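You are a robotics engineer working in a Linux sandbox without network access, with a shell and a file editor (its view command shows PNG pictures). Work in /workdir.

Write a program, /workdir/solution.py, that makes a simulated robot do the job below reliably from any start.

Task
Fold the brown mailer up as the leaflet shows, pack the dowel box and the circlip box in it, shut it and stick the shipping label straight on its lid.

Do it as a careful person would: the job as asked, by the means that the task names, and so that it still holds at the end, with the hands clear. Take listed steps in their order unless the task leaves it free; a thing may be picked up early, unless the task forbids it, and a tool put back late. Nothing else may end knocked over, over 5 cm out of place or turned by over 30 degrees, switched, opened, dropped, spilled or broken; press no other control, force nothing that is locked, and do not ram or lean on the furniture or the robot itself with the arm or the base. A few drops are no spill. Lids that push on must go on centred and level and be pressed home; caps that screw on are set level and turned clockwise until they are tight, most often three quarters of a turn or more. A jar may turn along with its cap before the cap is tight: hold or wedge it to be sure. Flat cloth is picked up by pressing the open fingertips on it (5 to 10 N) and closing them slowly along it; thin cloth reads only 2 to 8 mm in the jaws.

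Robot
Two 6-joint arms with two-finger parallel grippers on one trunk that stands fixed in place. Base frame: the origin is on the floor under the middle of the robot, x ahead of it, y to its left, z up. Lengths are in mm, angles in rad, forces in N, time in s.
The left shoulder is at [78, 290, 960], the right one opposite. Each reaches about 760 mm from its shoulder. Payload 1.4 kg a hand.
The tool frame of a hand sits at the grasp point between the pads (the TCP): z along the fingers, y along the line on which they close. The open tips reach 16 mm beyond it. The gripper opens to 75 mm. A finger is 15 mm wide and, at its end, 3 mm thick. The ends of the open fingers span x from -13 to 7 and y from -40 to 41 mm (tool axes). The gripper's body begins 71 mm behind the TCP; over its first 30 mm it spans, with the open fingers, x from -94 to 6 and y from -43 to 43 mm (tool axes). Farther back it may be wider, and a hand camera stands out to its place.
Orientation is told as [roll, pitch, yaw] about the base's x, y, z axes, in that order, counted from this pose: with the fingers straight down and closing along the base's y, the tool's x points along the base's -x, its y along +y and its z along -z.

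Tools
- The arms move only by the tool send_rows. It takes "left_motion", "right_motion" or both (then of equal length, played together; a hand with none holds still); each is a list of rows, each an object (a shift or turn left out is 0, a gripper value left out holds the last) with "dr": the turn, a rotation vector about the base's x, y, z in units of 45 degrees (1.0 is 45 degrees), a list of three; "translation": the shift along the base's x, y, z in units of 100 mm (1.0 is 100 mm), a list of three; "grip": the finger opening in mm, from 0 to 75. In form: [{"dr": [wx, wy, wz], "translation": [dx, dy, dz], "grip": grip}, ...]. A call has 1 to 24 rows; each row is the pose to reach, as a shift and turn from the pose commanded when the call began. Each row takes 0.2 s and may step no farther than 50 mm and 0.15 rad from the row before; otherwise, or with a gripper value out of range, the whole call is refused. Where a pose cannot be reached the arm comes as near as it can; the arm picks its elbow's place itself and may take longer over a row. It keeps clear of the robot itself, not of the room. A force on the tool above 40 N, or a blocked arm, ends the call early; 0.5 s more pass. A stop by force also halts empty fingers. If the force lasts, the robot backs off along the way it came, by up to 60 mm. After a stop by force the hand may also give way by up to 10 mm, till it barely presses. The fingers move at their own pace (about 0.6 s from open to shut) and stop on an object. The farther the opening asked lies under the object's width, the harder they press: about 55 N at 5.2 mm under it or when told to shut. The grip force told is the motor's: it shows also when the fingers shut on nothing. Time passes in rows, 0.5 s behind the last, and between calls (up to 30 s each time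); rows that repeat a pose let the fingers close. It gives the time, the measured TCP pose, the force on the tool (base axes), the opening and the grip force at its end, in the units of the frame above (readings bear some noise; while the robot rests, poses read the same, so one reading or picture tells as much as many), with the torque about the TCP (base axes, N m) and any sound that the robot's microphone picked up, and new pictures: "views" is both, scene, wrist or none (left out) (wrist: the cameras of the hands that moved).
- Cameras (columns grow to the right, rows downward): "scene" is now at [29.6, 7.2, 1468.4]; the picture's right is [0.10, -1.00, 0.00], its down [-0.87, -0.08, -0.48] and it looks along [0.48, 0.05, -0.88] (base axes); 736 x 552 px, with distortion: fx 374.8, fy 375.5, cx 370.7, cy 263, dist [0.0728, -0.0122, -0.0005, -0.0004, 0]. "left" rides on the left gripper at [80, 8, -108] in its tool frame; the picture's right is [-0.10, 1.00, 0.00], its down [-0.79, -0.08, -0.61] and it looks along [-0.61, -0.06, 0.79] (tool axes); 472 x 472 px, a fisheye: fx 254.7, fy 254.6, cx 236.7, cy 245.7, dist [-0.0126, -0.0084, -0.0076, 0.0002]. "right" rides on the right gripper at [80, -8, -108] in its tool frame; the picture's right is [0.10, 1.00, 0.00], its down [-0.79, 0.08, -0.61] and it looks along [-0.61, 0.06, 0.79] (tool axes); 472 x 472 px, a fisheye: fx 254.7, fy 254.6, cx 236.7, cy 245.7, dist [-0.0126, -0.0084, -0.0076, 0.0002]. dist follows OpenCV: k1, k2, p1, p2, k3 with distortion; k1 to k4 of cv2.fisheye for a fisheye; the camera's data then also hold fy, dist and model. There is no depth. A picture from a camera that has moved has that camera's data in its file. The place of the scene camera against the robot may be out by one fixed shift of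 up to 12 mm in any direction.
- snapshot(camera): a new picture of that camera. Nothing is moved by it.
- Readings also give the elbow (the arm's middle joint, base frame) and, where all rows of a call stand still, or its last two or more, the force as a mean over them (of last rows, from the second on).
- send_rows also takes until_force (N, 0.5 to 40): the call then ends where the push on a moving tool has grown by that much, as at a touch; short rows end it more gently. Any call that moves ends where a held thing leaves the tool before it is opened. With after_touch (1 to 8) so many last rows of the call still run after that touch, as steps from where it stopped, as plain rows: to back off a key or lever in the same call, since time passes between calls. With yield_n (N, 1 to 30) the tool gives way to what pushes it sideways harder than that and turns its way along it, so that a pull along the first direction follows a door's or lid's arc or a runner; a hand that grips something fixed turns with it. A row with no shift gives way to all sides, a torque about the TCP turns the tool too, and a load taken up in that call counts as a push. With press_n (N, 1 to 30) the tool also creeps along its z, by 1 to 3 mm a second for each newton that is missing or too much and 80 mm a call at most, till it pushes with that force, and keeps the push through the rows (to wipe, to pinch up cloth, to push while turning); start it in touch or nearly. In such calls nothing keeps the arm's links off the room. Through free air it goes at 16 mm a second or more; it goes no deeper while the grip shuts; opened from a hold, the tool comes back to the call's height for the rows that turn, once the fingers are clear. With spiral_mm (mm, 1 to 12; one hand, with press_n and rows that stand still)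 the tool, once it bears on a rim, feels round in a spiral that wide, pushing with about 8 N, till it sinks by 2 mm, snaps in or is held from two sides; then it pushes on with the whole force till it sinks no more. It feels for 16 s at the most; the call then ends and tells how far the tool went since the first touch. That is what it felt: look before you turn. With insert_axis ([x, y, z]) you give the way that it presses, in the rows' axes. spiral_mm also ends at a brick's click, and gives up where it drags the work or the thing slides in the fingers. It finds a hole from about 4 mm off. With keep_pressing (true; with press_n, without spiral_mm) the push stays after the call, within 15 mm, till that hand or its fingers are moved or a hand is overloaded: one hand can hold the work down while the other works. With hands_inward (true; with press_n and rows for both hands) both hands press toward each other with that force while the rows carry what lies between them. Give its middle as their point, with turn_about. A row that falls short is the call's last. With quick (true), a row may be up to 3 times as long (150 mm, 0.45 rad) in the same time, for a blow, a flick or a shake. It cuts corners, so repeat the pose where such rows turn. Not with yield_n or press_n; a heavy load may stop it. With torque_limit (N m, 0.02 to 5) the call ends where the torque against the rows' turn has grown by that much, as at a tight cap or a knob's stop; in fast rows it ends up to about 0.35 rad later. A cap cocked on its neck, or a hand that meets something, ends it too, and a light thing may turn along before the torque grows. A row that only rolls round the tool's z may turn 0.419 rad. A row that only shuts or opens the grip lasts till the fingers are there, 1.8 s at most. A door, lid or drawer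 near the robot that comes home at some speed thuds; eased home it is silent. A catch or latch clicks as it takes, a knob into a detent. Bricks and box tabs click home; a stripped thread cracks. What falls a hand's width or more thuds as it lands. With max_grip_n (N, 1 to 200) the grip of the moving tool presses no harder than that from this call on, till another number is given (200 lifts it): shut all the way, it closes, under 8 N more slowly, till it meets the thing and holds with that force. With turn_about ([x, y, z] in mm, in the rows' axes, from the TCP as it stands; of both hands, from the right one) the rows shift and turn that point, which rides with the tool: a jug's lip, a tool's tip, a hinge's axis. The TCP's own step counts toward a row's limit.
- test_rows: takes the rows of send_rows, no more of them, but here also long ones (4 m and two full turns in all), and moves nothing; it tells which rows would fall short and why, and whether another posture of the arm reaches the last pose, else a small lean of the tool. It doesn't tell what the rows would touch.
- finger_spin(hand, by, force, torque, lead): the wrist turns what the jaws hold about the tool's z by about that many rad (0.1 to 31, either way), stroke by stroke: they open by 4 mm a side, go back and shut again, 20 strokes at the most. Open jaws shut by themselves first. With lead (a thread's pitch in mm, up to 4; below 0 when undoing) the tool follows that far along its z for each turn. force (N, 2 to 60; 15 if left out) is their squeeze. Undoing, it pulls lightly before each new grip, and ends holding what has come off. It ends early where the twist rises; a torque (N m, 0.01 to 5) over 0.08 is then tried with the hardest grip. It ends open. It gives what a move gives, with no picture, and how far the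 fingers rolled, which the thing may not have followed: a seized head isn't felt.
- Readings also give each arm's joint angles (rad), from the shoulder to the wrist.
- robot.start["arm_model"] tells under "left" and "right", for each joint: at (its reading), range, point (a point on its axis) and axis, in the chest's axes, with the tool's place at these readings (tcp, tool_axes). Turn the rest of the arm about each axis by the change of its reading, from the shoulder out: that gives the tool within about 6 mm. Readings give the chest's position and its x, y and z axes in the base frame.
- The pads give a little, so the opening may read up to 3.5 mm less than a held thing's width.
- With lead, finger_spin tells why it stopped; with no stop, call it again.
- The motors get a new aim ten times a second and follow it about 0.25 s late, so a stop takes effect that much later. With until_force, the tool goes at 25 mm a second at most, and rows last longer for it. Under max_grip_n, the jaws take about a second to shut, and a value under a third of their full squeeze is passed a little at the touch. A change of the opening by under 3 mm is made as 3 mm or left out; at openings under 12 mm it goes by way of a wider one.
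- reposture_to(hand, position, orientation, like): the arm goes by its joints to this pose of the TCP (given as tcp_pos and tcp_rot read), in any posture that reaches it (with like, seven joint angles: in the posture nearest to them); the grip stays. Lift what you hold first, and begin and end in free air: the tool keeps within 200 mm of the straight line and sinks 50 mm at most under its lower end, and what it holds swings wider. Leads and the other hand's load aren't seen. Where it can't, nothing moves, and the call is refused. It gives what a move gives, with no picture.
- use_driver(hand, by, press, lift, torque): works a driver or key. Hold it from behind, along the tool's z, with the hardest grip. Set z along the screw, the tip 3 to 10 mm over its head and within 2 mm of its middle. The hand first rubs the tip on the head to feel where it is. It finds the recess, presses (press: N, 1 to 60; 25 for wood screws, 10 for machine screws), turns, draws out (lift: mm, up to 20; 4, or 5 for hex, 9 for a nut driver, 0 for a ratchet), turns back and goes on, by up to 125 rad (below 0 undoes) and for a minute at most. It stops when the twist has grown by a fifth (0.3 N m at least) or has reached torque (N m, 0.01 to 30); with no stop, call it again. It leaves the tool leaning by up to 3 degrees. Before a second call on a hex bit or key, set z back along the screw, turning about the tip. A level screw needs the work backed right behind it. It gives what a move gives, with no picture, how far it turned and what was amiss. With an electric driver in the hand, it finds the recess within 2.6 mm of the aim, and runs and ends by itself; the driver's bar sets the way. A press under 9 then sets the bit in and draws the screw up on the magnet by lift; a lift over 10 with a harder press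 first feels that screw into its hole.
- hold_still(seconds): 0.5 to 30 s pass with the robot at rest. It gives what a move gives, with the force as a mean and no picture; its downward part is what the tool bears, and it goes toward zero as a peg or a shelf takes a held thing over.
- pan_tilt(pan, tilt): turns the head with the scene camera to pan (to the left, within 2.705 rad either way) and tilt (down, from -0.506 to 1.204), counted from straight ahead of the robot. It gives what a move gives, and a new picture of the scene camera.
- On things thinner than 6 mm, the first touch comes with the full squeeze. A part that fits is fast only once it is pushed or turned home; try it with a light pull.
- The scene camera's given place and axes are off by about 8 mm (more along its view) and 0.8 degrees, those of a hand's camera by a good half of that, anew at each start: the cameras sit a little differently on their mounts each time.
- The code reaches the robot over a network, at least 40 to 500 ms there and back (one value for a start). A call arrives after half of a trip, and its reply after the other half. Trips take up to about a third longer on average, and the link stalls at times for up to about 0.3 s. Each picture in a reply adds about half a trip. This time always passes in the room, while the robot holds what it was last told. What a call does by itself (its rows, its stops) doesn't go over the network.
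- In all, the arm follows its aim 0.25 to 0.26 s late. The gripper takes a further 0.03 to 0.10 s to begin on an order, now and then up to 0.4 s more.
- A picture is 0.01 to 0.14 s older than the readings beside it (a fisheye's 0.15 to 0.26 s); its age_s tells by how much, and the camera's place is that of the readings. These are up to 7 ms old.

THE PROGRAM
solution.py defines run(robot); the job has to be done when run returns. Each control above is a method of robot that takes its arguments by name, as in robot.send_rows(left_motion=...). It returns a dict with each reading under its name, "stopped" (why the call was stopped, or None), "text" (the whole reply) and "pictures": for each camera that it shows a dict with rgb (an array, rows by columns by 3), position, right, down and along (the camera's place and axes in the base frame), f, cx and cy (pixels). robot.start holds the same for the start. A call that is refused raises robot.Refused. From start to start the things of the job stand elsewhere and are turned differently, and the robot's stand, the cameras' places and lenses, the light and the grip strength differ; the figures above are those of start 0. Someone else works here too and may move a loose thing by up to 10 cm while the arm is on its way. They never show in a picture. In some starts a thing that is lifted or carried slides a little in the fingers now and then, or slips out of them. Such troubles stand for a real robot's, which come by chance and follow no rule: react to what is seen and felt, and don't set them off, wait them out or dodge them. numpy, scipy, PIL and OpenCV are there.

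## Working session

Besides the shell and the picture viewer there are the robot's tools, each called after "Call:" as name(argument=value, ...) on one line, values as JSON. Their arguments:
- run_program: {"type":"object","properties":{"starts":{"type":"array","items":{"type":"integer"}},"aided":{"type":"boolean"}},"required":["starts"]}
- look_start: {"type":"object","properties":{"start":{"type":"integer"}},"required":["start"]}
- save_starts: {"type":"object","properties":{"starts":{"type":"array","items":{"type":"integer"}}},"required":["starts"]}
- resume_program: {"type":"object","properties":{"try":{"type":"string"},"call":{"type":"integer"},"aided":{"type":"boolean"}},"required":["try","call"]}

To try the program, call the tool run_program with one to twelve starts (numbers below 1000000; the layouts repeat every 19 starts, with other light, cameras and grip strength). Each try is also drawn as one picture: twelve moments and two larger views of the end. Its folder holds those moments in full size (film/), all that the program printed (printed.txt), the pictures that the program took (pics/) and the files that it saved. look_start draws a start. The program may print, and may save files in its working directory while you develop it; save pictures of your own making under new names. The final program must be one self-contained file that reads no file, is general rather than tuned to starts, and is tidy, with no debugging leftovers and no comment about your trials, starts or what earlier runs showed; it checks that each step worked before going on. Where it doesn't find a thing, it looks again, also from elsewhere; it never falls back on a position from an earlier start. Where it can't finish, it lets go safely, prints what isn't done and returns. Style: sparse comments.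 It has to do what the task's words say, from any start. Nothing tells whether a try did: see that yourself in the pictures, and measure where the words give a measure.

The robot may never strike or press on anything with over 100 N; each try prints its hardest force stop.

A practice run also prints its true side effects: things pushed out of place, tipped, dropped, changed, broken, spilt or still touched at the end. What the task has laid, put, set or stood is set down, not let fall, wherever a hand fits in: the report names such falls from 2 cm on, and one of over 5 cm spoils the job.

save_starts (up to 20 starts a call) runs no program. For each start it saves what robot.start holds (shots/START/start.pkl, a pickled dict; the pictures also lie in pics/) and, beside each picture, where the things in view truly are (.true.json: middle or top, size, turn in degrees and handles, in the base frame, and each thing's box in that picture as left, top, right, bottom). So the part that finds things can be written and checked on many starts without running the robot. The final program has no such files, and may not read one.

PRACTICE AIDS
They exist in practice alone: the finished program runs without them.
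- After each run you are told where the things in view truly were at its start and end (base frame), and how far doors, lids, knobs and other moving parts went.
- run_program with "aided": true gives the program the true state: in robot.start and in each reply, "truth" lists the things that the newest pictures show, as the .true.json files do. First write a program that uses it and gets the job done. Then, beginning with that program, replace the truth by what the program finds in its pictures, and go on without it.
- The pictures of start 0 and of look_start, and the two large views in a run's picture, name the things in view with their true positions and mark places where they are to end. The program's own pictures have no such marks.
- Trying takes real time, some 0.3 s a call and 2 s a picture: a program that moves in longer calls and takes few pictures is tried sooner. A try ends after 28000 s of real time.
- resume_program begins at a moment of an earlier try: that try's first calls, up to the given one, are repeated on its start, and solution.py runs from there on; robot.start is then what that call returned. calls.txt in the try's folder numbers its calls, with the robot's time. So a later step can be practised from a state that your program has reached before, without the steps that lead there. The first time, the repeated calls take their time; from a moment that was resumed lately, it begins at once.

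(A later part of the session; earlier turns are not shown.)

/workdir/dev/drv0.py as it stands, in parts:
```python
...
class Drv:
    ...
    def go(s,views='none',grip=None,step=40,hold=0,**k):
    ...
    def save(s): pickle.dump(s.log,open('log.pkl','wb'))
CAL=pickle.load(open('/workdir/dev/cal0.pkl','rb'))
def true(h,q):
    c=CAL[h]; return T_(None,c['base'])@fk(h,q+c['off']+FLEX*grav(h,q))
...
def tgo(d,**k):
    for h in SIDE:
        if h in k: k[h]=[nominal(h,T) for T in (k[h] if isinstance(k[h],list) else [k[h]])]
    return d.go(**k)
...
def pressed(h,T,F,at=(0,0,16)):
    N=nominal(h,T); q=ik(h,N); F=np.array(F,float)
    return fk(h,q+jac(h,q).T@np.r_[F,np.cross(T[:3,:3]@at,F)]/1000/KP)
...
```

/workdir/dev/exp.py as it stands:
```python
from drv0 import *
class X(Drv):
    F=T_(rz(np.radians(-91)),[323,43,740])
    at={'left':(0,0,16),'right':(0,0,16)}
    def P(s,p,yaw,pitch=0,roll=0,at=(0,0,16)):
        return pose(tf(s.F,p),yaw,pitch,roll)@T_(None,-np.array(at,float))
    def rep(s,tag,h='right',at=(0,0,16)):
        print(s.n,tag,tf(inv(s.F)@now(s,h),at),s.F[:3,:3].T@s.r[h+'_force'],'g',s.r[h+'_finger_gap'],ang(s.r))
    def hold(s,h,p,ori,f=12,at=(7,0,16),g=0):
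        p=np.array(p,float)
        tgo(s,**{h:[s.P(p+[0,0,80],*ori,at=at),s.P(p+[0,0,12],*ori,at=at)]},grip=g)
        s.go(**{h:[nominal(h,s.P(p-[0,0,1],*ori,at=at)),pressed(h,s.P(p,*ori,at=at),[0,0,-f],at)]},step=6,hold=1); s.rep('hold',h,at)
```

Call:
run_program(starts=[0], aided=true)

```text
start 0: the program ran to its end; ended at 222 s after 44 calls; force stops 0; side effects: mb mailer is still touched; picture: runs/011_start0/film.png
truly, at the start (base frame, mm): brown mailer middle [323.0, 43.0, 741.0], turned -91.0 degrees; dowel box middle [564.0, -256.0, 748.0], turned -102.0 degrees; brown mailer inside top [327.0, 42.0, 743.0], turned -91.0 degrees; circlip box middle [464.0, -216.0, 749.0], turned -3.0 degrees; shipping label middle [511.0, 326.0, 815.0], turned -60.0 degrees; brown mailer left outer wall middle [325.0, 162.0, 741.0], turned to -0.0 degrees (shut 90.0, open 0.0); brown mailer left wall top middle [326.0, 195.0, 741.0], turned to 0.0 degrees (shut 90.0, open 0.0); brown mailer left front ear middle [242.0, 153.0, 741.0], turned to -0.0 degrees (shut 90.0, open 0.0); brown mailer left inner wall middle [326.0, 229.0, 741.0], turned to 0.0 degrees (shut 90.0, open 0.0); brown mailer left back ear middle [408.0, 150.0, 741.0], turned to 0.0 degrees (shut 90.0, open 0.0); brown mailer front wall middle [239.0, 44.0, 741.0], turned to 0.0 degrees (shut 90.0, open 0.0); brown mailer back wall middle [408.0, 41.0, 741.0], turned to -0.0 degrees (shut 90.0, open 0.0); brown mailer left lid wing middle [493.0, 139.0, 741.0], turned to 0.0 degrees (shut 90.0, open 0.0); brown mailer lid middle [491.0, 40.0, 741.0], turned to -0.0 degrees (shut 90.0, open 0.0); brown mailer right front ear middle [238.0, -65.0, 741.0], turned to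 -0.0 degrees (shut 90.0, open 0.0); brown mailer right outer wall middle [321.0, -76.0, 741.0], turned to -0.0 degrees (shut 90.0, open 0.0)
truly, at the end (base frame, mm): brown mailer middle [324.0, 42.0, 741.0], turned -92.0 degrees; dowel box middle [564.0, -256.0, 748.0], turned -102.0 degrees; brown mailer inside top [328.0, 42.0, 743.0], turned -92.0 degrees; circlip box middle [464.0, -216.0, 749.0], turned -3.0 degrees; shipping label middle [511.0, 326.0, 815.0], turned -60.0 degrees; brown mailer right outer wall middle [320.0, -77.0, 742.0], turned to 0.1 degrees (shut 90.0, open 0.0); brown mailer right wall top middle [319.0, -111.0, 742.0], turned to -0.0 degrees (shut 90.0, open 0.0); brown mailer right back ear middle [404.0, -69.0, 742.0], turned to 0.0 degrees (shut 90.0, open 0.0); brown mailer right front ear middle [238.0, -64.0, 742.0], turned to 0.0 degrees (shut 90.0, open 0.0); brown mailer left lid wing middle [495.0, 137.0, 742.0], turned to -0.1 degrees (shut 90.0, open 0.0); brown mailer right inner wall middle [318.0, -144.0, 742.0], turned to -0.0 degrees (shut 90.0, open 0.0); brown mailer back wall middle [409.0, 40.0, 742.0], turned to 0.0 degrees (shut 90.0, open 0.0); brown mailer front wall middle [240.0, 45.0, 742.0], turned to 0.0 degrees (shut 90.0, open 0.0); brown mailer left back ear middle [410.0, 128.0, 765.0], turned to 82.8 degrees (shut 90.0, open 0.0); brown mailer right lid wing middle [489.0, -62.0, 742.0], turned to -0.0 degrees (shut 90.0, open 0.0); brown mailer lid middle [491.0, 37.0, 742.0], turned to 0.2 degrees (shut 90.0, open 0.0)
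truly, parts that move: brown mailer left outer wall turns from 90 (shut) to 0 (open) degrees: -0 at the start, -0 to -0 on the way, -0 at the end; brown mailer left wall top turns from 90 (shut) to 0 (open) degrees: 0 at the start, 0 to 0 on the way, -0 at the end; brown mailer left front ear turns from 90 (shut) to 0 (open) degrees: -0 at the start, -0 to -0 on the way, -0 at the end; brown mailer left inner wall turns from 90 (shut) to 0 (open) degrees: 0 at the start, 0 to 0 on the way, -0 at the end; brown mailer left back ear turns from 90 (shut) to 0 (open) degrees: 0 at the start, 0 to 159.1 on the way, 82.8 at the end; brown mailer front wall turns from 90 (shut) to 0 (open) degrees: 0 at the start, 0 to 0 on the way, 0 at the end; brown mailer back wall turns from 90 (shut) to 0 (open) degrees: -0 at the start, -0 to -0 on the way, 0 at the end; brown mailer left lid wing turns from 90 (shut) to 0 (open) degrees: 0 at the start, -0.2 to 0.1 on the way, -0.1 at the end
3 hold [78.   1.5  2.1] [-0.1  2.  18. ] g 74.9 M[323.0, 43.0, 741.0],-91.0,0
6 40 [-121.1   79.4   32.3] [-4.  -0.2  0.2] g 74.9 M[323.0, 42.0, 741.0],-91.0,0 lbe=38
8 re [-145.4   80.9    5.1] [-0.2 -0.5 -0.6] g 0.0 M[323.0, 42.0, 741.0],-91.0,0 lbe=14
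10 at 60 [-109.7   80.    27.8] [-1.9  1.3 -0.4] g 0.0 M[323.0, 42.0, 741.0],-91.0,0 lbe=54
11   off [-122.1   80.6   11.3] [-0.6 -0.9  0.7] g 0.0 M[323.0, 42.0, 741.0],-91.0,0 lbe=32
12 at 90 [-91.8  80.3  33. ] [-1.5 -0.4  0.6] g 0.0 M[323.0, 42.0, 741.0],-91.0,0 lbe=79
13   off [-119.2   81.    11.8] [ 0.1 -0.7  0.6] g 0.0 M[323.0, 42.0, 741.0],-91.0,0 lbe=39
14 at 110 [-82.5  79.6  32.3] [-1.2  1.6 -0.3] g 0.0 M[323.0, 42.0, 741.0],-91.0,0 lbe=96
15   off [-117.7   80.7   15. ] [-0.1 -1.2  0.5] g 0.0 M[323.0, 42.0, 741.0],-91.0,0 lbe=48
16 at 130 [-72.2  80.5  32.5] [-1.4 -0.5  1.1] g 0.0 M[323.0, 42.0, 741.0],-91.0,0 lbe=114
17   off [-116.6   81.1   18.7] [ 0.6  0.4 -0.3] g 0.0 M[323.0, 42.0, 741.0],-91.0,0 lbe=58
18 at 150 [-57.9  80.1  21.8] [-1.2 -0.7  1.4] g 0.0 M[323.0, 42.0, 741.0],-91.0,0 lbe=144
19   off [-118.7   80.9   12. ] [-0.3 -0.7  0.3] g 0.0 M[323.0, 42.0, 741.0],-91.0,0 lbe=75
20 at 165 [-52.2  80.3  15.7] [-0.3 -0.6  1.7] g 0.0 M[323.0, 42.0, 741.0],-91.0,0 lbe=159
21   off [-117.9   80.8   12.8] [-0.2 -0.4 -0.1] g 0.0 M[323.0, 42.0, 741.0],-91.0,0 lbe=83
5 M[323.0, 42.0, 741.0],-91.0,0 lbe=83
30 M[323.0, 43.0, 741.0],-91.0,0 lbe=83
30 M[323.0, 43.0, 741.0],-91.0,0 lbe=83
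28 40 [-99.1 176.4  30. ] [-0.4 -3.   0.6] g 74.9 M[324.0, 42.0, 741.0],-92.0,0 lbe=83
30 re [-139.5  180.7   14.4] [ 0.  -1.   3.7] g 0.0 M[324.0, 42.0, 741.0],-92.0,0 lbe=83
32 at 125 [-61.6 177.4  32.8] [ 0.4 -1.3  0.5] g 0.0 M[324.0, 42.0, 741.0],-92.0,0 lbe=83
33   off [-110.   177.7   16.8] [-0.1  1.2  0.6] g 0.0 M[324.0, 42.0, 741.0],-92.0,0 lbe=83
5 M[324.0, 42.0, 741.0],-92.0,0 lbe=83
30 M[324.0, 42.0, 741.0],-92.0,0 lbe=83
30 M[324.0, 42.0, 741.0],-92.0,0 lbe=83
```

```bash
cd /workdir
cat > solution.py <<'E'
import sys; sys.path.insert(0,'/workdir/dev')
from exp import *
def run(robot):
    d=X(robot); P=d.P; Fr=d.F[:3,:3]; h='left'
    hinge=np.array([-85,80,1.5]);out=np.array([-1.,0,0])
    Q=lambda p:P(p,*ori,at=at)
    U=lambda a:out*np.cos(np.radians(a))+[0,0,np.sin(np.radians(a))]
    ori=(0,0,-35); at=(0,0,16)
    for A,f,t in ((160,0,0),(160,0,0),(160,0,20),(174,2,0),(174,10,0),(174,15,10)):
        tgo(d,left=[Q(hinge+U(a)*35) for a in list(range(60,A,15))+[A]],views='wrist',step=12); d.rep(f'at {A}',h,at)
        if f: d.go(left=pressed(h,Q(hinge+U(A)*35),[0,0,-f],at),hold=2,views='wrist'); d.rep('pressed',h,at)
        if t: d.r=robot.hold_still(seconds=t)
        tgo(d,left=[Q(hinge+U(a)*35) for a in range(A-15,44,-15)],views='wrist',step=12); d.rep(f'  off',h,at)
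    tgo(d,left=[Q(hinge+U(45)*70),Q(hinge+U(130)*70),Q(hinge+U(140)*35)])
    for A in (85,60,30):
        tgo(d,left=[Q(hinge+U(a)*35) for a in list(range(130,A,-15))+[A]],views='wrist',step=12); d.rep(f'back {A}',h,at)
        tgo(d,left=[Q(hinge+U(a)*35) for a in range(A,151,15)],views='wrist',step=12); d.rep(f'  off',h,at)
    d.save()
E
```

```text
(no output)
```

Call:
resume_program(try="011_start0", call=23, aided=true)

```text
start 0: the program ran to its end; ended at 143 s after 24 calls; force stops 0; side effects: mb mailer is still touched; picture: runs/012_start0/film.png
truly, at the start (base frame, mm): brown mailer middle [323.0, 43.0, 741.0], turned -91.0 degrees; dowel box middle [564.0, -256.0, 748.0], turned -102.0 degrees; brown mailer inside top [327.0, 42.0, 743.0], turned -91.0 degrees; circlip box middle [464.0, -216.0, 749.0], turned -3.0 degrees; shipping label middle [511.0, 326.0, 815.0], turned -60.0 degrees; brown mailer left outer wall middle [325.0, 162.0, 741.0], turned to -0.0 degrees (shut 90.0, open 0.0); brown mailer left wall top middle [326.0, 195.0, 741.0], turned to 0.0 degrees (shut 90.0, open 0.0); brown mailer left front ear middle [242.0, 153.0, 741.0], turned to -0.0 degrees (shut 90.0, open 0.0); brown mailer left inner wall middle [326.0, 229.0, 741.0], turned to 0.0 degrees (shut 90.0, open 0.0); brown mailer left back ear middle [408.0, 150.0, 741.0], turned to 0.0 degrees (shut 90.0, open 0.0); brown mailer front wall middle [239.0, 44.0, 741.0], turned to 0.0 degrees (shut 90.0, open 0.0); brown mailer back wall middle [408.0, 41.0, 741.0], turned to -0.0 degrees (shut 90.0, open 0.0); brown mailer left lid wing middle [493.0, 139.0, 741.0], turned to 0.0 degrees (shut 90.0, open 0.0); brown mailer lid middle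 [491.0, 40.0, 741.0], turned to -0.0 degrees (shut 90.0, open 0.0); brown mailer right front ear middle [238.0, -65.0, 741.0], turned to -0.0 degrees (shut 90.0, open 0.0); brown mailer right outer wall middle [321.0, -76.0, 741.0], turned to -0.0 degrees (shut 90.0, open 0.0)
truly, at the end (base frame, mm): brown mailer middle [323.0, 43.0, 741.0], turned -91.0 degrees; dowel box middle [564.0, -256.0, 748.0], turned -102.0 degrees; brown mailer inside top [327.0, 42.0, 743.0], turned -91.0 degrees; circlip box middle [464.0, -216.0, 749.0], turned -3.0 degrees; shipping label middle [511.0, 326.0, 815.0], turned -60.0 degrees; brown mailer left back ear middle [408.0, 138.0, 762.0], turned to 58.1 degrees (shut 90.0, open 0.0); brown mailer right outer wall middle [321.0, -76.0, 742.0], turned to 0.1 degrees (shut 90.0, open 0.0); brown mailer back wall middle [408.0, 41.0, 742.0], turned to 0.0 degrees (shut 90.0, open 0.0); brown mailer right wall top middle [320.0, -110.0, 742.0], turned to -0.0 degrees (shut 90.0, open 0.0); brown mailer right back ear middle [404.0, -68.0, 742.0], turned to 0.1 degrees (shut 90.0, open 0.0); brown mailer right front ear middle [238.0, -64.0, 742.0], turned to 0.0 degrees (shut 90.0, open 0.0); brown mailer left outer wall middle [326.0, 162.0, 742.0], turned to 0.0 degrees (shut 90.0, open 0.0); brown mailer left lid wing middle [493.0, 139.0, 742.0], turned to 0.0 degrees (shut 90.0, open 0.0); brown mailer right inner wall middle [319.0, -144.0, 742.0], turned to -0.0 degrees (shut 90.0, open 0.0); brown mailer lid middle [491.0, 39.0, 742.0], turned to 0.0 degrees (shut 90.0, open 0.0); brown mailer front wall middle [239.0, 44.0, 742.0], turned to 0.0 degrees (shut 90.0, open 0.0)
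truly, parts that move: brown mailer left outer wall turns from 90 (shut) to 0 (open) degrees: -0 at the start, -0 to -0 on the way, 0 at the end; brown mailer left wall top turns from 90 (shut) to 0 (open) degrees: 0 at the start, 0 to 0 on the way, -0 at the end; brown mailer left front ear turns from 90 (shut) to 0 (open) degrees: -0 at the start, -0 to -0 on the way, -0 at the end; brown mailer left inner wall turns from 90 (shut) to 0 (open) degrees: 0 at the start, 0 to 0 on the way, -0 at the end; brown mailer left back ear turns from 90 (shut) to 0 (open) degrees: 0 at the start, 0 to 172 on the way, 58.1 at the end; brown mailer front wall turns from 90 (shut) to 0 (open) degrees: 0 at the start, 0 to 0 on the way, 0 at the end; brown mailer back wall turns from 90 (shut) to 0 (open) degrees: -0 at the start, -0 to -0 on the way, 0 at the end; brown mailer left lid wing turns from 90 (shut) to 0 (open) degrees: 0 at the start, 0 to 0 on the way, 0 at the end
1 at 160 [-54.7  79.   15. ] [-1.  -0.3  1.7] g 0.0 M[323.0, 42.0, 741.0],-91.0,0 lbe=159
2   off [-105.3   81.    29.5] [-0.2  0.1 -0.3] g 0.0 M[323.0, 42.0, 741.0],-91.0,0 lbe=87
3 at 160 [-55.1  79.3  15. ] [-1.2 -0.4  0.6] g 0.0 M[323.0, 42.0, 741.0],-91.0,0 lbe=159
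4   off [-104.8   81.3   29.3] [-0.1 -0.7  0.4] g 0.0 M[323.0, 42.0, 741.0],-91.0,0 lbe=90
5 at 160 [-54.5  79.6  16.2] [-1.2 -1.6  1.3] g 0.0 M[323.0, 42.0, 741.0],-91.0,0 lbe=156
6   off [-104.8   80.5   29.8] [1.  0.5 0.3] g 0.0 M[323.0, 42.0, 741.0],-91.0,0 lbe=93
7 at 174 [-51.6  79.2   8.6] [-0.7  1.1  1.1] g 0.0 M[323.0, 42.0, 741.0],-91.0,0 lbe=172
8 pressed [-51.6  79.6   8.3] [-0.8 -1.1  3.6] g 0.0 M[323.0, 42.0, 741.0],-91.0,0 lbe=172
9   off [-105.8   80.2   28.4] [-0.4 -0.8 -0.1] g 0.0 M[323.0, 42.0, 741.0],-91.0,0 lbe=100
10 at 174 [-51.6  79.    8.2] [-0.9 -1.2  3.2] g 0.0 M[323.0, 42.0, 741.0],-91.0,0 lbe=172
11 pressed [-53.2  79.9   6.6] [-0.8 -1.  11.2] g 0.0 M[323.0, 42.0, 741.0],-91.0,0 lbe=172
12   off [-104.8   81.2   30.5] [ 0.3 -0.2 -0.6] g 0.0 M[323.0, 42.0, 741.0],-91.0,0 lbe=103
13 at 174 [-51.4  80.4   8.7] [-1.7 -0.3  1.2] g 0.0 M[323.0, 43.0, 741.0],-91.0,0 lbe=172
14 pressed [-53.6  80.1   5.2] [-1.4 -1.  16.1] g 0.0 M[323.0, 43.0, 741.0],-91.0,0 lbe=172
15   off [-105.9   82.2   30.3] [ 0.7 -0.1 -0.2] g 0.0 M[323.0, 43.0, 741.0],-91.0,0 lbe=104
17 back 85 [-82.8  80.7  35.9] [0. 0. 0.] g 0.0 M[323.0, 43.0, 741.0],-91.0,0 lbe=71
18   off [-56.5  82.   23.9] [0.2 0.3 0.8] g 0.0 M[323.0, 43.0, 741.0],-91.0,0 lbe=78
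19 back 60 [-101.7   79.7   29.8] [-0.1 -2.   0.1] g 0.0 M[323.0, 43.0, 741.0],-91.0,0 lbe=51
20   off [-56.   80.2  20.1] [ 0.3 -0.4  0.8] g 0.0 M[323.0, 43.0, 741.0],-91.0,0 lbe=73
21 back 30 [-113.4   80.9   20.5] [-0.2 -0.1  0.5] g 0.0 M[323.0, 43.0, 741.0],-91.0,0 lbe=27
22   off [-55.8  79.1  18. ] [-0.1 -1.3  0.5] g 0.0 M[323.0, 43.0, 741.0],-91.0,0 lbe=58
```

```bash
cd /workdir && ls && wc -l dev/*.py && cat dev/geo.py dev/kin.py
```

```text
dev
mont.py
pics
runs
shots
solution.py
start0
v
  65 dev/drv0.py
  12 dev/exp.py
  31 dev/flat.py
  38 dev/geo.py
  41 dev/kin.py
 187 total
import numpy as np, cv2, json
from scipy.spatial.transform import Rotation as Rot
def loadpic(path):
    d=json.load(open(path[:-4]+'.json'))
    d={k:(np.array(v,float) if isinstance(v,list) else v) for k,v in d.items()}
    d['rgb']=cv2.imread(path)[:,:,::-1].copy()
    return d
def T_(R=None,p=None):
    T=np.eye(4)
    if R is not None: T[:3,:3]=R
    if p is not None: T[:3,3]=p
    return T
def ortho(R):
    u,_,v=np.linalg.svd(R); return u@v
def camT(pic): return T_(ortho(np.array([pic['right'],pic['down'],pic['along']],float).T),pic['position'])
def inv(T): return T_(T[:3,:3].T,-T[:3,:3].T@T[:3,3])
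def tf(T,P): return np.asarray(P,float)@T[:3,:3].T+T[:3,3]
def rv(w): return Rot.from_rotvec(w).as_matrix()
def rz(a): return rv([0,0,a])
def projc(pic,Q):
    k=pic['dist']; x,y,z=Q[...,0],Q[...,1],Q[...,2]
    if pic['model']=='fisheye':
        r=np.hypot(x,y)+1e-9; t=np.arctan2(r,z); t2=t*t
        s=t*(1+t2*(k[0]+t2*(k[1]+t2*(k[2]+t2*k[3]))))/r
        s=np.where(t>1.35,1e3/r,s)
        a,b=x*s,y*s
    else:
        z=np.maximum(z,1e-3); a,b=x/z,y/z; r2=np.minimum(a*a+b*b,2.5)
        s=1+r2*(k[0]+r2*(k[1]+r2*k[4]))
        a,b=a*s+2*k[2]*a*b+k[3]*(r2+2*a*a), b*s+k[2]*(r2+2*b*b)+2*k[3]*a*b
    return np.stack([pic['f']*a+pic['cx'],pic['fy']*b+pic['cy']],-1)
def proj(pic,P,T=None):
    return projc(pic,tf(inv(camT(pic) if T is None else T),P))
def rect(pic,F,xr,yr,s,T=None):
    xs=np.arange(xr[0],xr[1],1/s); ys=np.arange(yr[1],yr[0],-1/s)
    X,Y=np.meshgrid(xs,ys); P=np.stack([X,Y,0*X],-1)
    uv=proj(pic,tf(F,P),T).astype(np.float32)
    return cv2.remap(pic['rgb'],uv[...,0],uv[...,1],cv2.INTER_CUBIC)
from geo import *
R0=np.diag([-1.,1,-1])
SIDE={'left':1,'right':-1}
LO=np.array([-2.5,-1.535,0.035,-1.535,-1.535,-2.059]); HI=np.array([2.5,2.059,3.054,1.535,1.535,2.059])
def rx(a): c,s=np.cos(a),np.sin(a); return np.array([[1,0,0],[0,c,-s],[0,s,c]])
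def ry(a): c,s=np.cos(a),np.sin(a); return np.array([[c,0,s],[0,1,0],[-s,0,c]])
def rz(a): c,s=np.cos(a),np.sin(a); return np.array([[c,-s,0],[s,c,0],[0,0,1]])
def logR(R): return Rot.from_matrix(R).as_rotvec()
def joints(r,h):
    a=r[h+'_joint angles']; s=SIDE[h]
    return np.array([-s*a[0],a[1],a[3],a[4],s*(a[5]-np.pi/2),s*a[6]])
def chain(h,q):
    Y=rz(q[0]); b=np.array([60,300.*SIDE[h],960]); sh=b+Y[:,0]*20
    el=sh+Y@ry(q[1])@[0,0,264]
    wp=el+Y@ry(q[1]+q[2]-np.pi/2)@[245,0,60]
    A=Y@ry(q[1]+q[2]+q[3]-np.pi); w=wp-74*A[:,2]
    B=A@rx(q[4]); R=B@rz(q[5])@R0
    return np.array([b,sh,el,wp,w,w]),np.array([[0,0,1],Y[:,1],Y[:,1],Y[:,1],A[:,0],B[:,2]]),T_(R,w+R@[44,0,166.3])
def fk(h,q): return chain(h,q)[2]
def jac(h,q):
    p,a,T=chain(h,q); return np.vstack([np.cross(a,T[:3,3]-p).T,a.T])
def ik(h,T):
    R=T[:3,:3]; w=T[:3,3]-R@[44,0,166.3]-[60,300.*SIDE[h],960]
    q0=np.arctan2(w[1],w[0]); M=rz(-q0)@R@R0
    q4=np.arcsin(np.clip(-M[1,2],-1,1)); pit=np.arctan2(M[0,2],M[2,2]); q5=np.arctan2(M[1,0],M[1,1])
    x=np.hypot(w[0],w[1])-20+74*np.sin(pit); z=w[2]+74*np.cos(pit)
    L=np.hypot(245,60); d=np.hypot(x,z); c=(d*d-264**2-L*L)/(2*264*L)
    if abs(c)>1: return None
    e=np.arccos(c); q1=np.arctan2(x,z)-np.arctan2(L*np.sin(e),264+L*c); q2=e+np.arctan2(60,245)
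    return np.array([q0,q1,q2,pit+np.pi-q1-q2,q4,q5])
def margin(h,T):
    q=ik(h,T)
    if q is None: return -1.
    return min((q-LO).min(),(HI-q).min(),q[2]-0.35)
def readT(r,h): return T_(Rot.from_euler('xyz',r[h+'_tcp_rot']).as_matrix()@R0,r[h+'_tcp_pos'])
def pose(p,yaw=0,pitch=0,roll=0): return T_(rz(np.radians(yaw))@ry(np.radians(pitch))@rx(np.radians(roll))@R0,p)
def grav(h,q):
    p,a,T=chain(h,q)
    c=np.array([(p[1]+p[2])/2,(p[2]+p[3])/2,(p[3]+p[4])/2,p[4],tf(T,[-40,0,-100])]); m=np.array([1.2,.85,.4,.35,.55])
    return np.array([0]+[np.cross(((c[j-1:]-p[j])*m[j-1:,None]).sum(0),[0,0,-9.81e-3])@a[j] for j in range(1,6)])
FLEX=np.array([1.5,1.5,1.5,12,12,12])*1e-3
```

```bash
cd /workdir && cat dev/flat.py dev/drv0.py dev/exp.py solution.py mont.py; ls runs
```

```text
from kin import *
from scipy.optimize import least_squares
from scipy.ndimage import map_coordinates
EDGES=[[(10,-114.5),(85,-114.5)],[(85,-113.5),(110,-112.5),(135,-98),(135,-61.5)],[(137,-55.5),(149.5,-55.5)],[(150,-51),(215.5,-48.5)],[(215.5,-17),(215.5,0)],[(215.5,0),(215.5,17)],[(215.5,48.5),(150,51)],[(149.5,55.5),(137,55.5)],[(135,61.5),(135,98),(110,112.5),(94,113)],[(100,127),(115,143),(129.5,163),(129.5,195),(79,214)],[(74,222),(74,255),(68.5,267.5),(56,273),(0,273)]]
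def samples():
    P=[];N=[]
    for e in EDGES:
        e=np.array(e,float)
        for a,b in zip(e[:-1],e[1:]):
            L=np.linalg.norm(b-a); t=(b-a)/L; n=np.array([t[1],-t[0]])
            for s in np.linspace(3,L-3,max(2,int(L/4))):
                p=a+t*s; P+=[p,p*[-1,1]]; N+=[n,n*[-1,1]]
    z=np.zeros(len(P)); return np.c_[P,z+3],np.c_[N,z]
P,N=samples()
def fitflat(pic,T,rngs=(30,20,12,8,5,4)):
    im=pic['rgb'].astype(np.float32); card=cv2.GaussianBlur((im[...,0]-im[...,2]),(0,0),0.7); lum=cv2.GaussianBlur(im.mean(-1),(0,0),.7)
    for rng in rngs:
        low=((T[:3,3]-P)*N).sum(1)>0
        PP=P-np.outer(low,[0,0,0])
        s=np.linspace(-rng,rng,41)
        uv=proj(pic,PP[:,None]+N[:,None]*s[None,:,None],T); v=map_coordinates(card,[uv[...,1],uv[...,0]],order=1,cval=99)
        hi=v[:,:20].max(1); lo=v[:,20:].min(1)
        g=v[:,:-4]-v[:,4:]; k=g.argmax(1); ok=(hi>35)&(hi<98)&(lo<15)&(k>0)&(k<36)
        w=np.maximum(g-0.5*g.max(1)[:,None],0)*(abs(np.arange(37)-k[:,None])<9)+1e-9
        off=(w*s[2:-2]).sum(1)/w.sum(1)
        uv0=proj(pic,PP+N*off[:,None],T)
        t=proj(pic,PP+N*off[:,None]+np.cross(N,[0,0,1]),T)-uv0; n=np.c_[t[:,1],-t[:,0]]; n/=np.linalg.norm(n,axis=1)[:,None]
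        f=lambda x:(((proj(pic,PP,T@T_(rv(x[:3]),x[3:]))-uv0)*n).sum(1))[ok]
        r=least_squares(f,np.zeros(6),loss='cauchy',f_scale=rng/8,x_scale=[.01]*3+[2]*3)
        T=T@T_(rv(r.x[:3]),r.x[3:])
    return T,r.jac.T@r.jac,(abs(r.fun)<1).sum(),np.median(abs(r.fun))
from kin import *
import pickle
class Drv:
    def __init__(s,robot):
        s.robot=robot; s.r=robot.start; s.cmd={h:readT(s.r,h) for h in SIDE}; s.log=[]; s.n=0
    def go(s,views='none',grip=None,step=40,hold=0,**k):
        paths={h:k.pop(h) for h in SIDE if h in k}
        paths={h:(v if isinstance(v,list) else [v]) for h,v in paths.items()}
        prev={h:s.cmd[h] for h in paths}; seq={h:[] for h in paths}
        for i in range(len(next(iter(paths.values())))):
            n=1
            for h in paths:
                A,B=prev[h],paths[h][i]
                n=max(n,int(np.ceil(max(np.linalg.norm(B[:3,3]-A[:3,3])/step,np.linalg.norm(logR(B[:3,:3]@A[:3,:3].T))/0.14))))
            for h in paths:
                A,B=prev[h],paths[h][i]; w=logR(B[:3,:3]@A[:3,:3].T)
                seq[h]+=[T_(rv(w*j/n)@A[:3,:3],A[:3,3]+(B[:3,3]-A[:3,3])*j/n) for j in range(1,n+1)]; prev[h]=B
        for h in seq: seq[h]+=[seq[h][-1]]*hold
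        N=len(next(iter(seq.values())))
        for a in range(0,N,24):
            arg={}
            for h in seq:
                C=s.cmd[h]
                rows=[dict(translation=((T[:3,3]-C[:3,3])/100).tolist(),dr=(logR(T[:3,:3]@C[:3,:3].T)/(np.pi/4)).tolist()) for T in seq[h][a:a+24]]
                if grip is not None: rows[0]['grip']=grip
                arg[h+'_motion']=rows; s.cmd[h]=seq[h][a:a+24][-1]
            s.r=s.robot.send_rows(views=views if a+24>=N else 'none',**arg,**k); s.n+=1
            odd=[l for l in s.r['text'].split('\n') if not any(l.startswith(x) for x in('time_s','left_','right_','chest','head','stops so far','left joints','right joints'))]
            if odd: print(s.n,'!!',odd)
            s.log.append(dict(r=s.r,cmd=dict(s.cmd),n=s.n))
            if 'now the measured' in s.r['text'] or 'out of reach' in s.r['text']:
                for h in seq: s.cmd[h]=readT(s.r,h)
            if s.r['stopped']: break
        return s.r
    def snap(s,c):
        r=s.robot.snapshot(camera=c); s.n+=1; s.log.append(dict(r={**s.r,**r},cmd=dict(s.cmd),n=s.n)); return r
    def save(s): pickle.dump(s.log,open('log.pkl','wb'))
CAL=pickle.load(open('/workdir/dev/cal0.pkl','rb'))
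def true(h,q):
    c=CAL[h]; return T_(None,c['base'])@fk(h,q+c['off']+FLEX*grav(h,q))
def nominal(h,T):
    c=CAL[h]; q=ik(h,T_(None,-c['base'])@T)
    assert q is not None,('unreach',h,T[:3,3])
    q=q-c['off']-FLEX*grav(h,q)
    if min((q-LO).min(),(HI-q).min())<0: print('LIMIT',h,T[:3,3].round(),q.round(2))
    return fk(h,q)
def tipped(T,y=0): return T@T_(None,[0,-y,-16])
def tgo(d,**k):
    for h in SIDE:
        if h in k: k[h]=[nominal(h,T) for T in (k[h] if isinstance(k[h],list) else [k[h]])]
    return d.go(**k)
def now(d,h): return true(h,joints(d.r,h))
np.set_printoptions(precision=1,suppress=True,linewidth=200)

KP=np.array([80,80,80,12,10,10.])
def pressed(h,T,F,at=(0,0,16)):
    N=nominal(h,T); q=ik(h,N); F=np.array(F,float)
    return fk(h,q+jac(h,q).T@np.r_[F,np.cross(T[:3,:3]@at,F)]/1000/KP)
def ang(r):
    o=[]
    for t in r.get('truth',[]):
        n=''.join(w[0] for w in t['name'].split()[2:])
        if 'now' in t and abs(t['now'])>0.5: o.append(f"{n}={t['now']:.0f}")
        if t['name']=='brown mailer': o.append(f"M{t['centre']},{t['yaw']},{t['tilt']}")
    return ' '.join(o)
from drv0 import *
class X(Drv):
    F=T_(rz(np.radians(-91)),[323,43,740])
    at={'left':(0,0,16),'right':(0,0,16)}
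    def P(s,p,yaw,pitch=0,roll=0,at=(0,0,16)):
        return pose(tf(s.F,p),yaw,pitch,roll)@T_(None,-np.array(at,float))
    def rep(s,tag,h='right',at=(0,0,16)):
        print(s.n,tag,tf(inv(s.F)@now(s,h),at),s.F[:3,:3].T@s.r[h+'_force'],'g',s.r[h+'_finger_gap'],ang(s.r))
    def hold(s,h,p,ori,f=12,at=(7,0,16),g=0):
        p=np.array(p,float)
        tgo(s,**{h:[s.P(p+[0,0,80],*ori,at=at),s.P(p+[0,0,12],*ori,at=at)]},grip=g)
        s.go(**{h:[nominal(h,s.P(p-[0,0,1],*ori,at=at)),pressed(h,s.P(p,*ori,at=at),[0,0,-f],at)]},step=6,hold=1); s.rep('hold',h,at)
import sys; sys.path.insert(0,'/workdir/dev')
from exp import *
def run(robot):
    d=X(robot); P=d.P; Fr=d.F[:3,:3]; h='left'
    hinge=np.array([-85,80,1.5]);out=np.array([-1.,0,0])
    Q=lambda p:P(p,*ori,at=at)
    U=lambda a:out*np.cos(np.radians(a))+[0,0,np.sin(np.radians(a))]
    ori=(0,0,-35); at=(0,0,16)
    for A,f,t in ((160,0,0),(160,0,0),(160,0,20),(174,2,0),(174,10,0),(174,15,10)):
        tgo(d,left=[Q(hinge+U(a)*35) for a in list(range(60,A,15))+[A]],views='wrist',step=12); d.rep(f'at {A}',h,at)
        if f: d.go(left=pressed(h,Q(hinge+U(A)*35),[0,0,-f],at),hold=2,views='wrist'); d.rep('pressed',h,at)
        if t: d.r=robot.hold_still(seconds=t)
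        tgo(d,left=[Q(hinge+U(a)*35) for a in range(A-15,44,-15)],views='wrist',step=12); d.rep(f'  off',h,at)
    tgo(d,left=[Q(hinge+U(45)*70),Q(hinge+U(130)*70),Q(hinge+U(140)*35)])
    for A in (85,60,30):
        tgo(d,left=[Q(hinge+U(a)*35) for a in list(range(130,A,-15))+[A]],views='wrist',step=12); d.rep(f'back {A}',h,at)
        tgo(d,left=[Q(hinge+U(a)*35) for a in range(A,151,15)],views='wrist',step=12); d.rep(f'  off',h,at)
    d.save()
import cv2,numpy as np,sys
# usage: mont.py out cols scale files...
out,cols,sc=sys.argv[1],int(sys.argv[2]),float(sys.argv[3])
import os
if os.path.exists(out): os.remove(out)
ims=[]
for f in sys.argv[4:]:
    crop=None
    if ':' in f: f,c=f.split(':'); crop=list(map(int,c.split(',')))
    im=cv2.imread(f)
    if crop: im=im[crop[1]:crop[3],crop[0]:crop[2]]
    im=cv2.resize(im,None,fx=sc,fy=sc,interpolation=cv2.INTER_CUBIC if sc>1 else cv2.INTER_AREA)
    cv2.putText(im,f.split('/')[-1][:-4],(4,14),0,0.5,(0,255,255),1)
    ims.append(im)
H=max(i.shape[0] for i in ims);W=max(i.shape[1] for i in ims)
rows=(len(ims)+cols-1)//cols
M=np.zeros((rows*H,cols*W,3),np.uint8)
for k,i in enumerate(ims): M[k//cols*H:k//cols*H+i.shape[0],k%cols*W:k%cols*W+i.shape[1]]=i
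cv2.imwrite(out,M)
002_start0
003_start0
004_start0
005_start0
006_start0
007_start0
008_start0
009_start0
010_start0
011_start0
012_start0
```

View /workdir/start0/pics/000_scene.png

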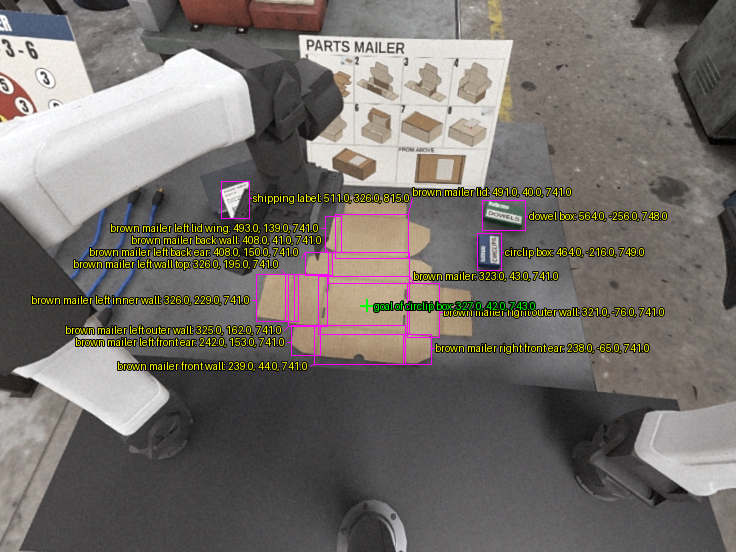

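```bash
cd /workdir && python - <<'E'
import json,numpy as np,glob
for s in range(19):
    t=json.load(open(f'shots/{s}/pics/000_scene.true.json'))
    if s==0: print(json.dumps(t)[:2500])
E
ls v pics | head -50; ls shots/0 shots/0/pics
```

```text
{"time_s": 0.0, "things": [{"name": "brown mailer", "centre": [323.0, 43.0, 741.0], "size": [176.0, 108.0, 3.0], "yaw": -91.0, "tilt": 0, "foot_top_z": [740.0, 743.0], "box": [318, 276, 409, 334]}, {"name": "dowel box", "centre": [564.0, -256.0, 748.0], "size": [85.0, 50.0, 17.0], "yaw": -102.0, "tilt": 0, "foot_top_z": [740.0, 757.0], "box": [482, 200, 525, 230]}, {"name": "brown mailer inside", "top": [327.0, 42.0, 743.0], "size": [132.0, 81.0], "yaw": -91.0}, {"name": "circlip box", "centre": [464.0, -216.0, 749.0], "size": [75.0, 45.0, 18.0], "yaw": -3.0, "tilt": 0, "foot_top_z": [740.0, 758.0], "box": [477, 233, 501, 270]}, {"name": "shipping label", "centre": [511.0, 326.0, 815.0], "size": [60.0, 80.0, 0.0], "yaw": -60.0, "tilt": 0, "foot_top_z": [815.0, 816.0], "box": [221, 181, 249, 218]}, {"name": "brown mailer left outer wall", "centre": [325.0, 162.0, 741.0], "moves": "turns", "axis": [1.0, -0.02, 0.0], "pivot": [325.0, 131.0, 741.0], "now": -0.0, "shut_open": [90.0, 0.0], "box": [288, 274, 327, 326]}, {"name": "brown mailer left wall top", "centre": [326.0, 195.0, 741.0], "moves": "turns", "axis": [1.0, -0.02, 0.0], "pivot": [326.0, 192.0, 741.0], "now": 0.0, "shut_open": [90.0, 0.0], "box": [285, 274, 298, 321]}, {"name": "brown mailer left front ear", "centre": [242.0, 153.0, 741.0], "handles": [[246.0, 171.0, 741.0]], "moves": "turns", "axis": [1.0, -0.02, 0.0], "pivot": [239.0, 129.0, 741.0], "now": -0.0, "shut_open": [90.0, 0.0], "box": [291, 325, 320, 355]}, {"name": "brown mailer left inner wall", "centre":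 [326.0, 229.0, 741.0], "handles": [[327.0, 251.0, 741.0]], "moves": "turns", "axis": [1.0, -0.02, 0.0], "pivot": [326.0, 199.0, 741.0], "now": 0.0, "shut_open": [90.0, 0.0], "box": [256, 274, 294, 321]}, {"name": "brown mailer left back ear", "centre": [408.0, 150.0, 741.0], "handles": [[404.0, 168.0, 741.0]], "moves": "turns", "axis": [1.0, -0.02, 0.0], "pivot": [410.0, 126.0, 741.0], "now": 0.0, "shut_open": [90.0, 0.0], "box": [305, 252, 332, 275]}, {"name": "brown mailer front wall", "centre": [239.0, 44.0, 741.0], "moves": "turns", "axis": [0.02, 1.0, 0.0], "pivot": [269.0, 43.0, 741.0], "now": 0.0, "shut_open": [90.0, 0.0], "box": [314, 325, 405, 364]}, {"name": "brown mailer back wall", "centre": [408.0, 41.0, 741.0], "moves": "turns", "axis": [-0.02, -1.0, 0.0], "pivot": [377.0, 42.0, 741.0], "now": -0.0, "shut_open": [90.0, 0.0], "box": [328, 252, 409, 283]}, {"name": "brown mailer left lid wing", "centre": [493.0, 139.0, 741
pics:

v:
a.png
b.png
m0.jpg
m12.jpg
m18.jpg
m6.jpg
shots/0:
pics
start.pkl

shots/0/pics:
000_left.json
000_left.png
000_left.true.json
000_right.json
000_right.png
000_right.true.json
000_scene.json
000_scene.png
000_scene.true.json
```

```bash
cd /workdir && python mont.py v/a.png 4 0.62 $(for s in 1 2 3 4 5 6 7 8 10 13 15 17; do echo shots/$s/pics/000_scene.png:40,20,736,460; done)
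```

```text
(no output)
```

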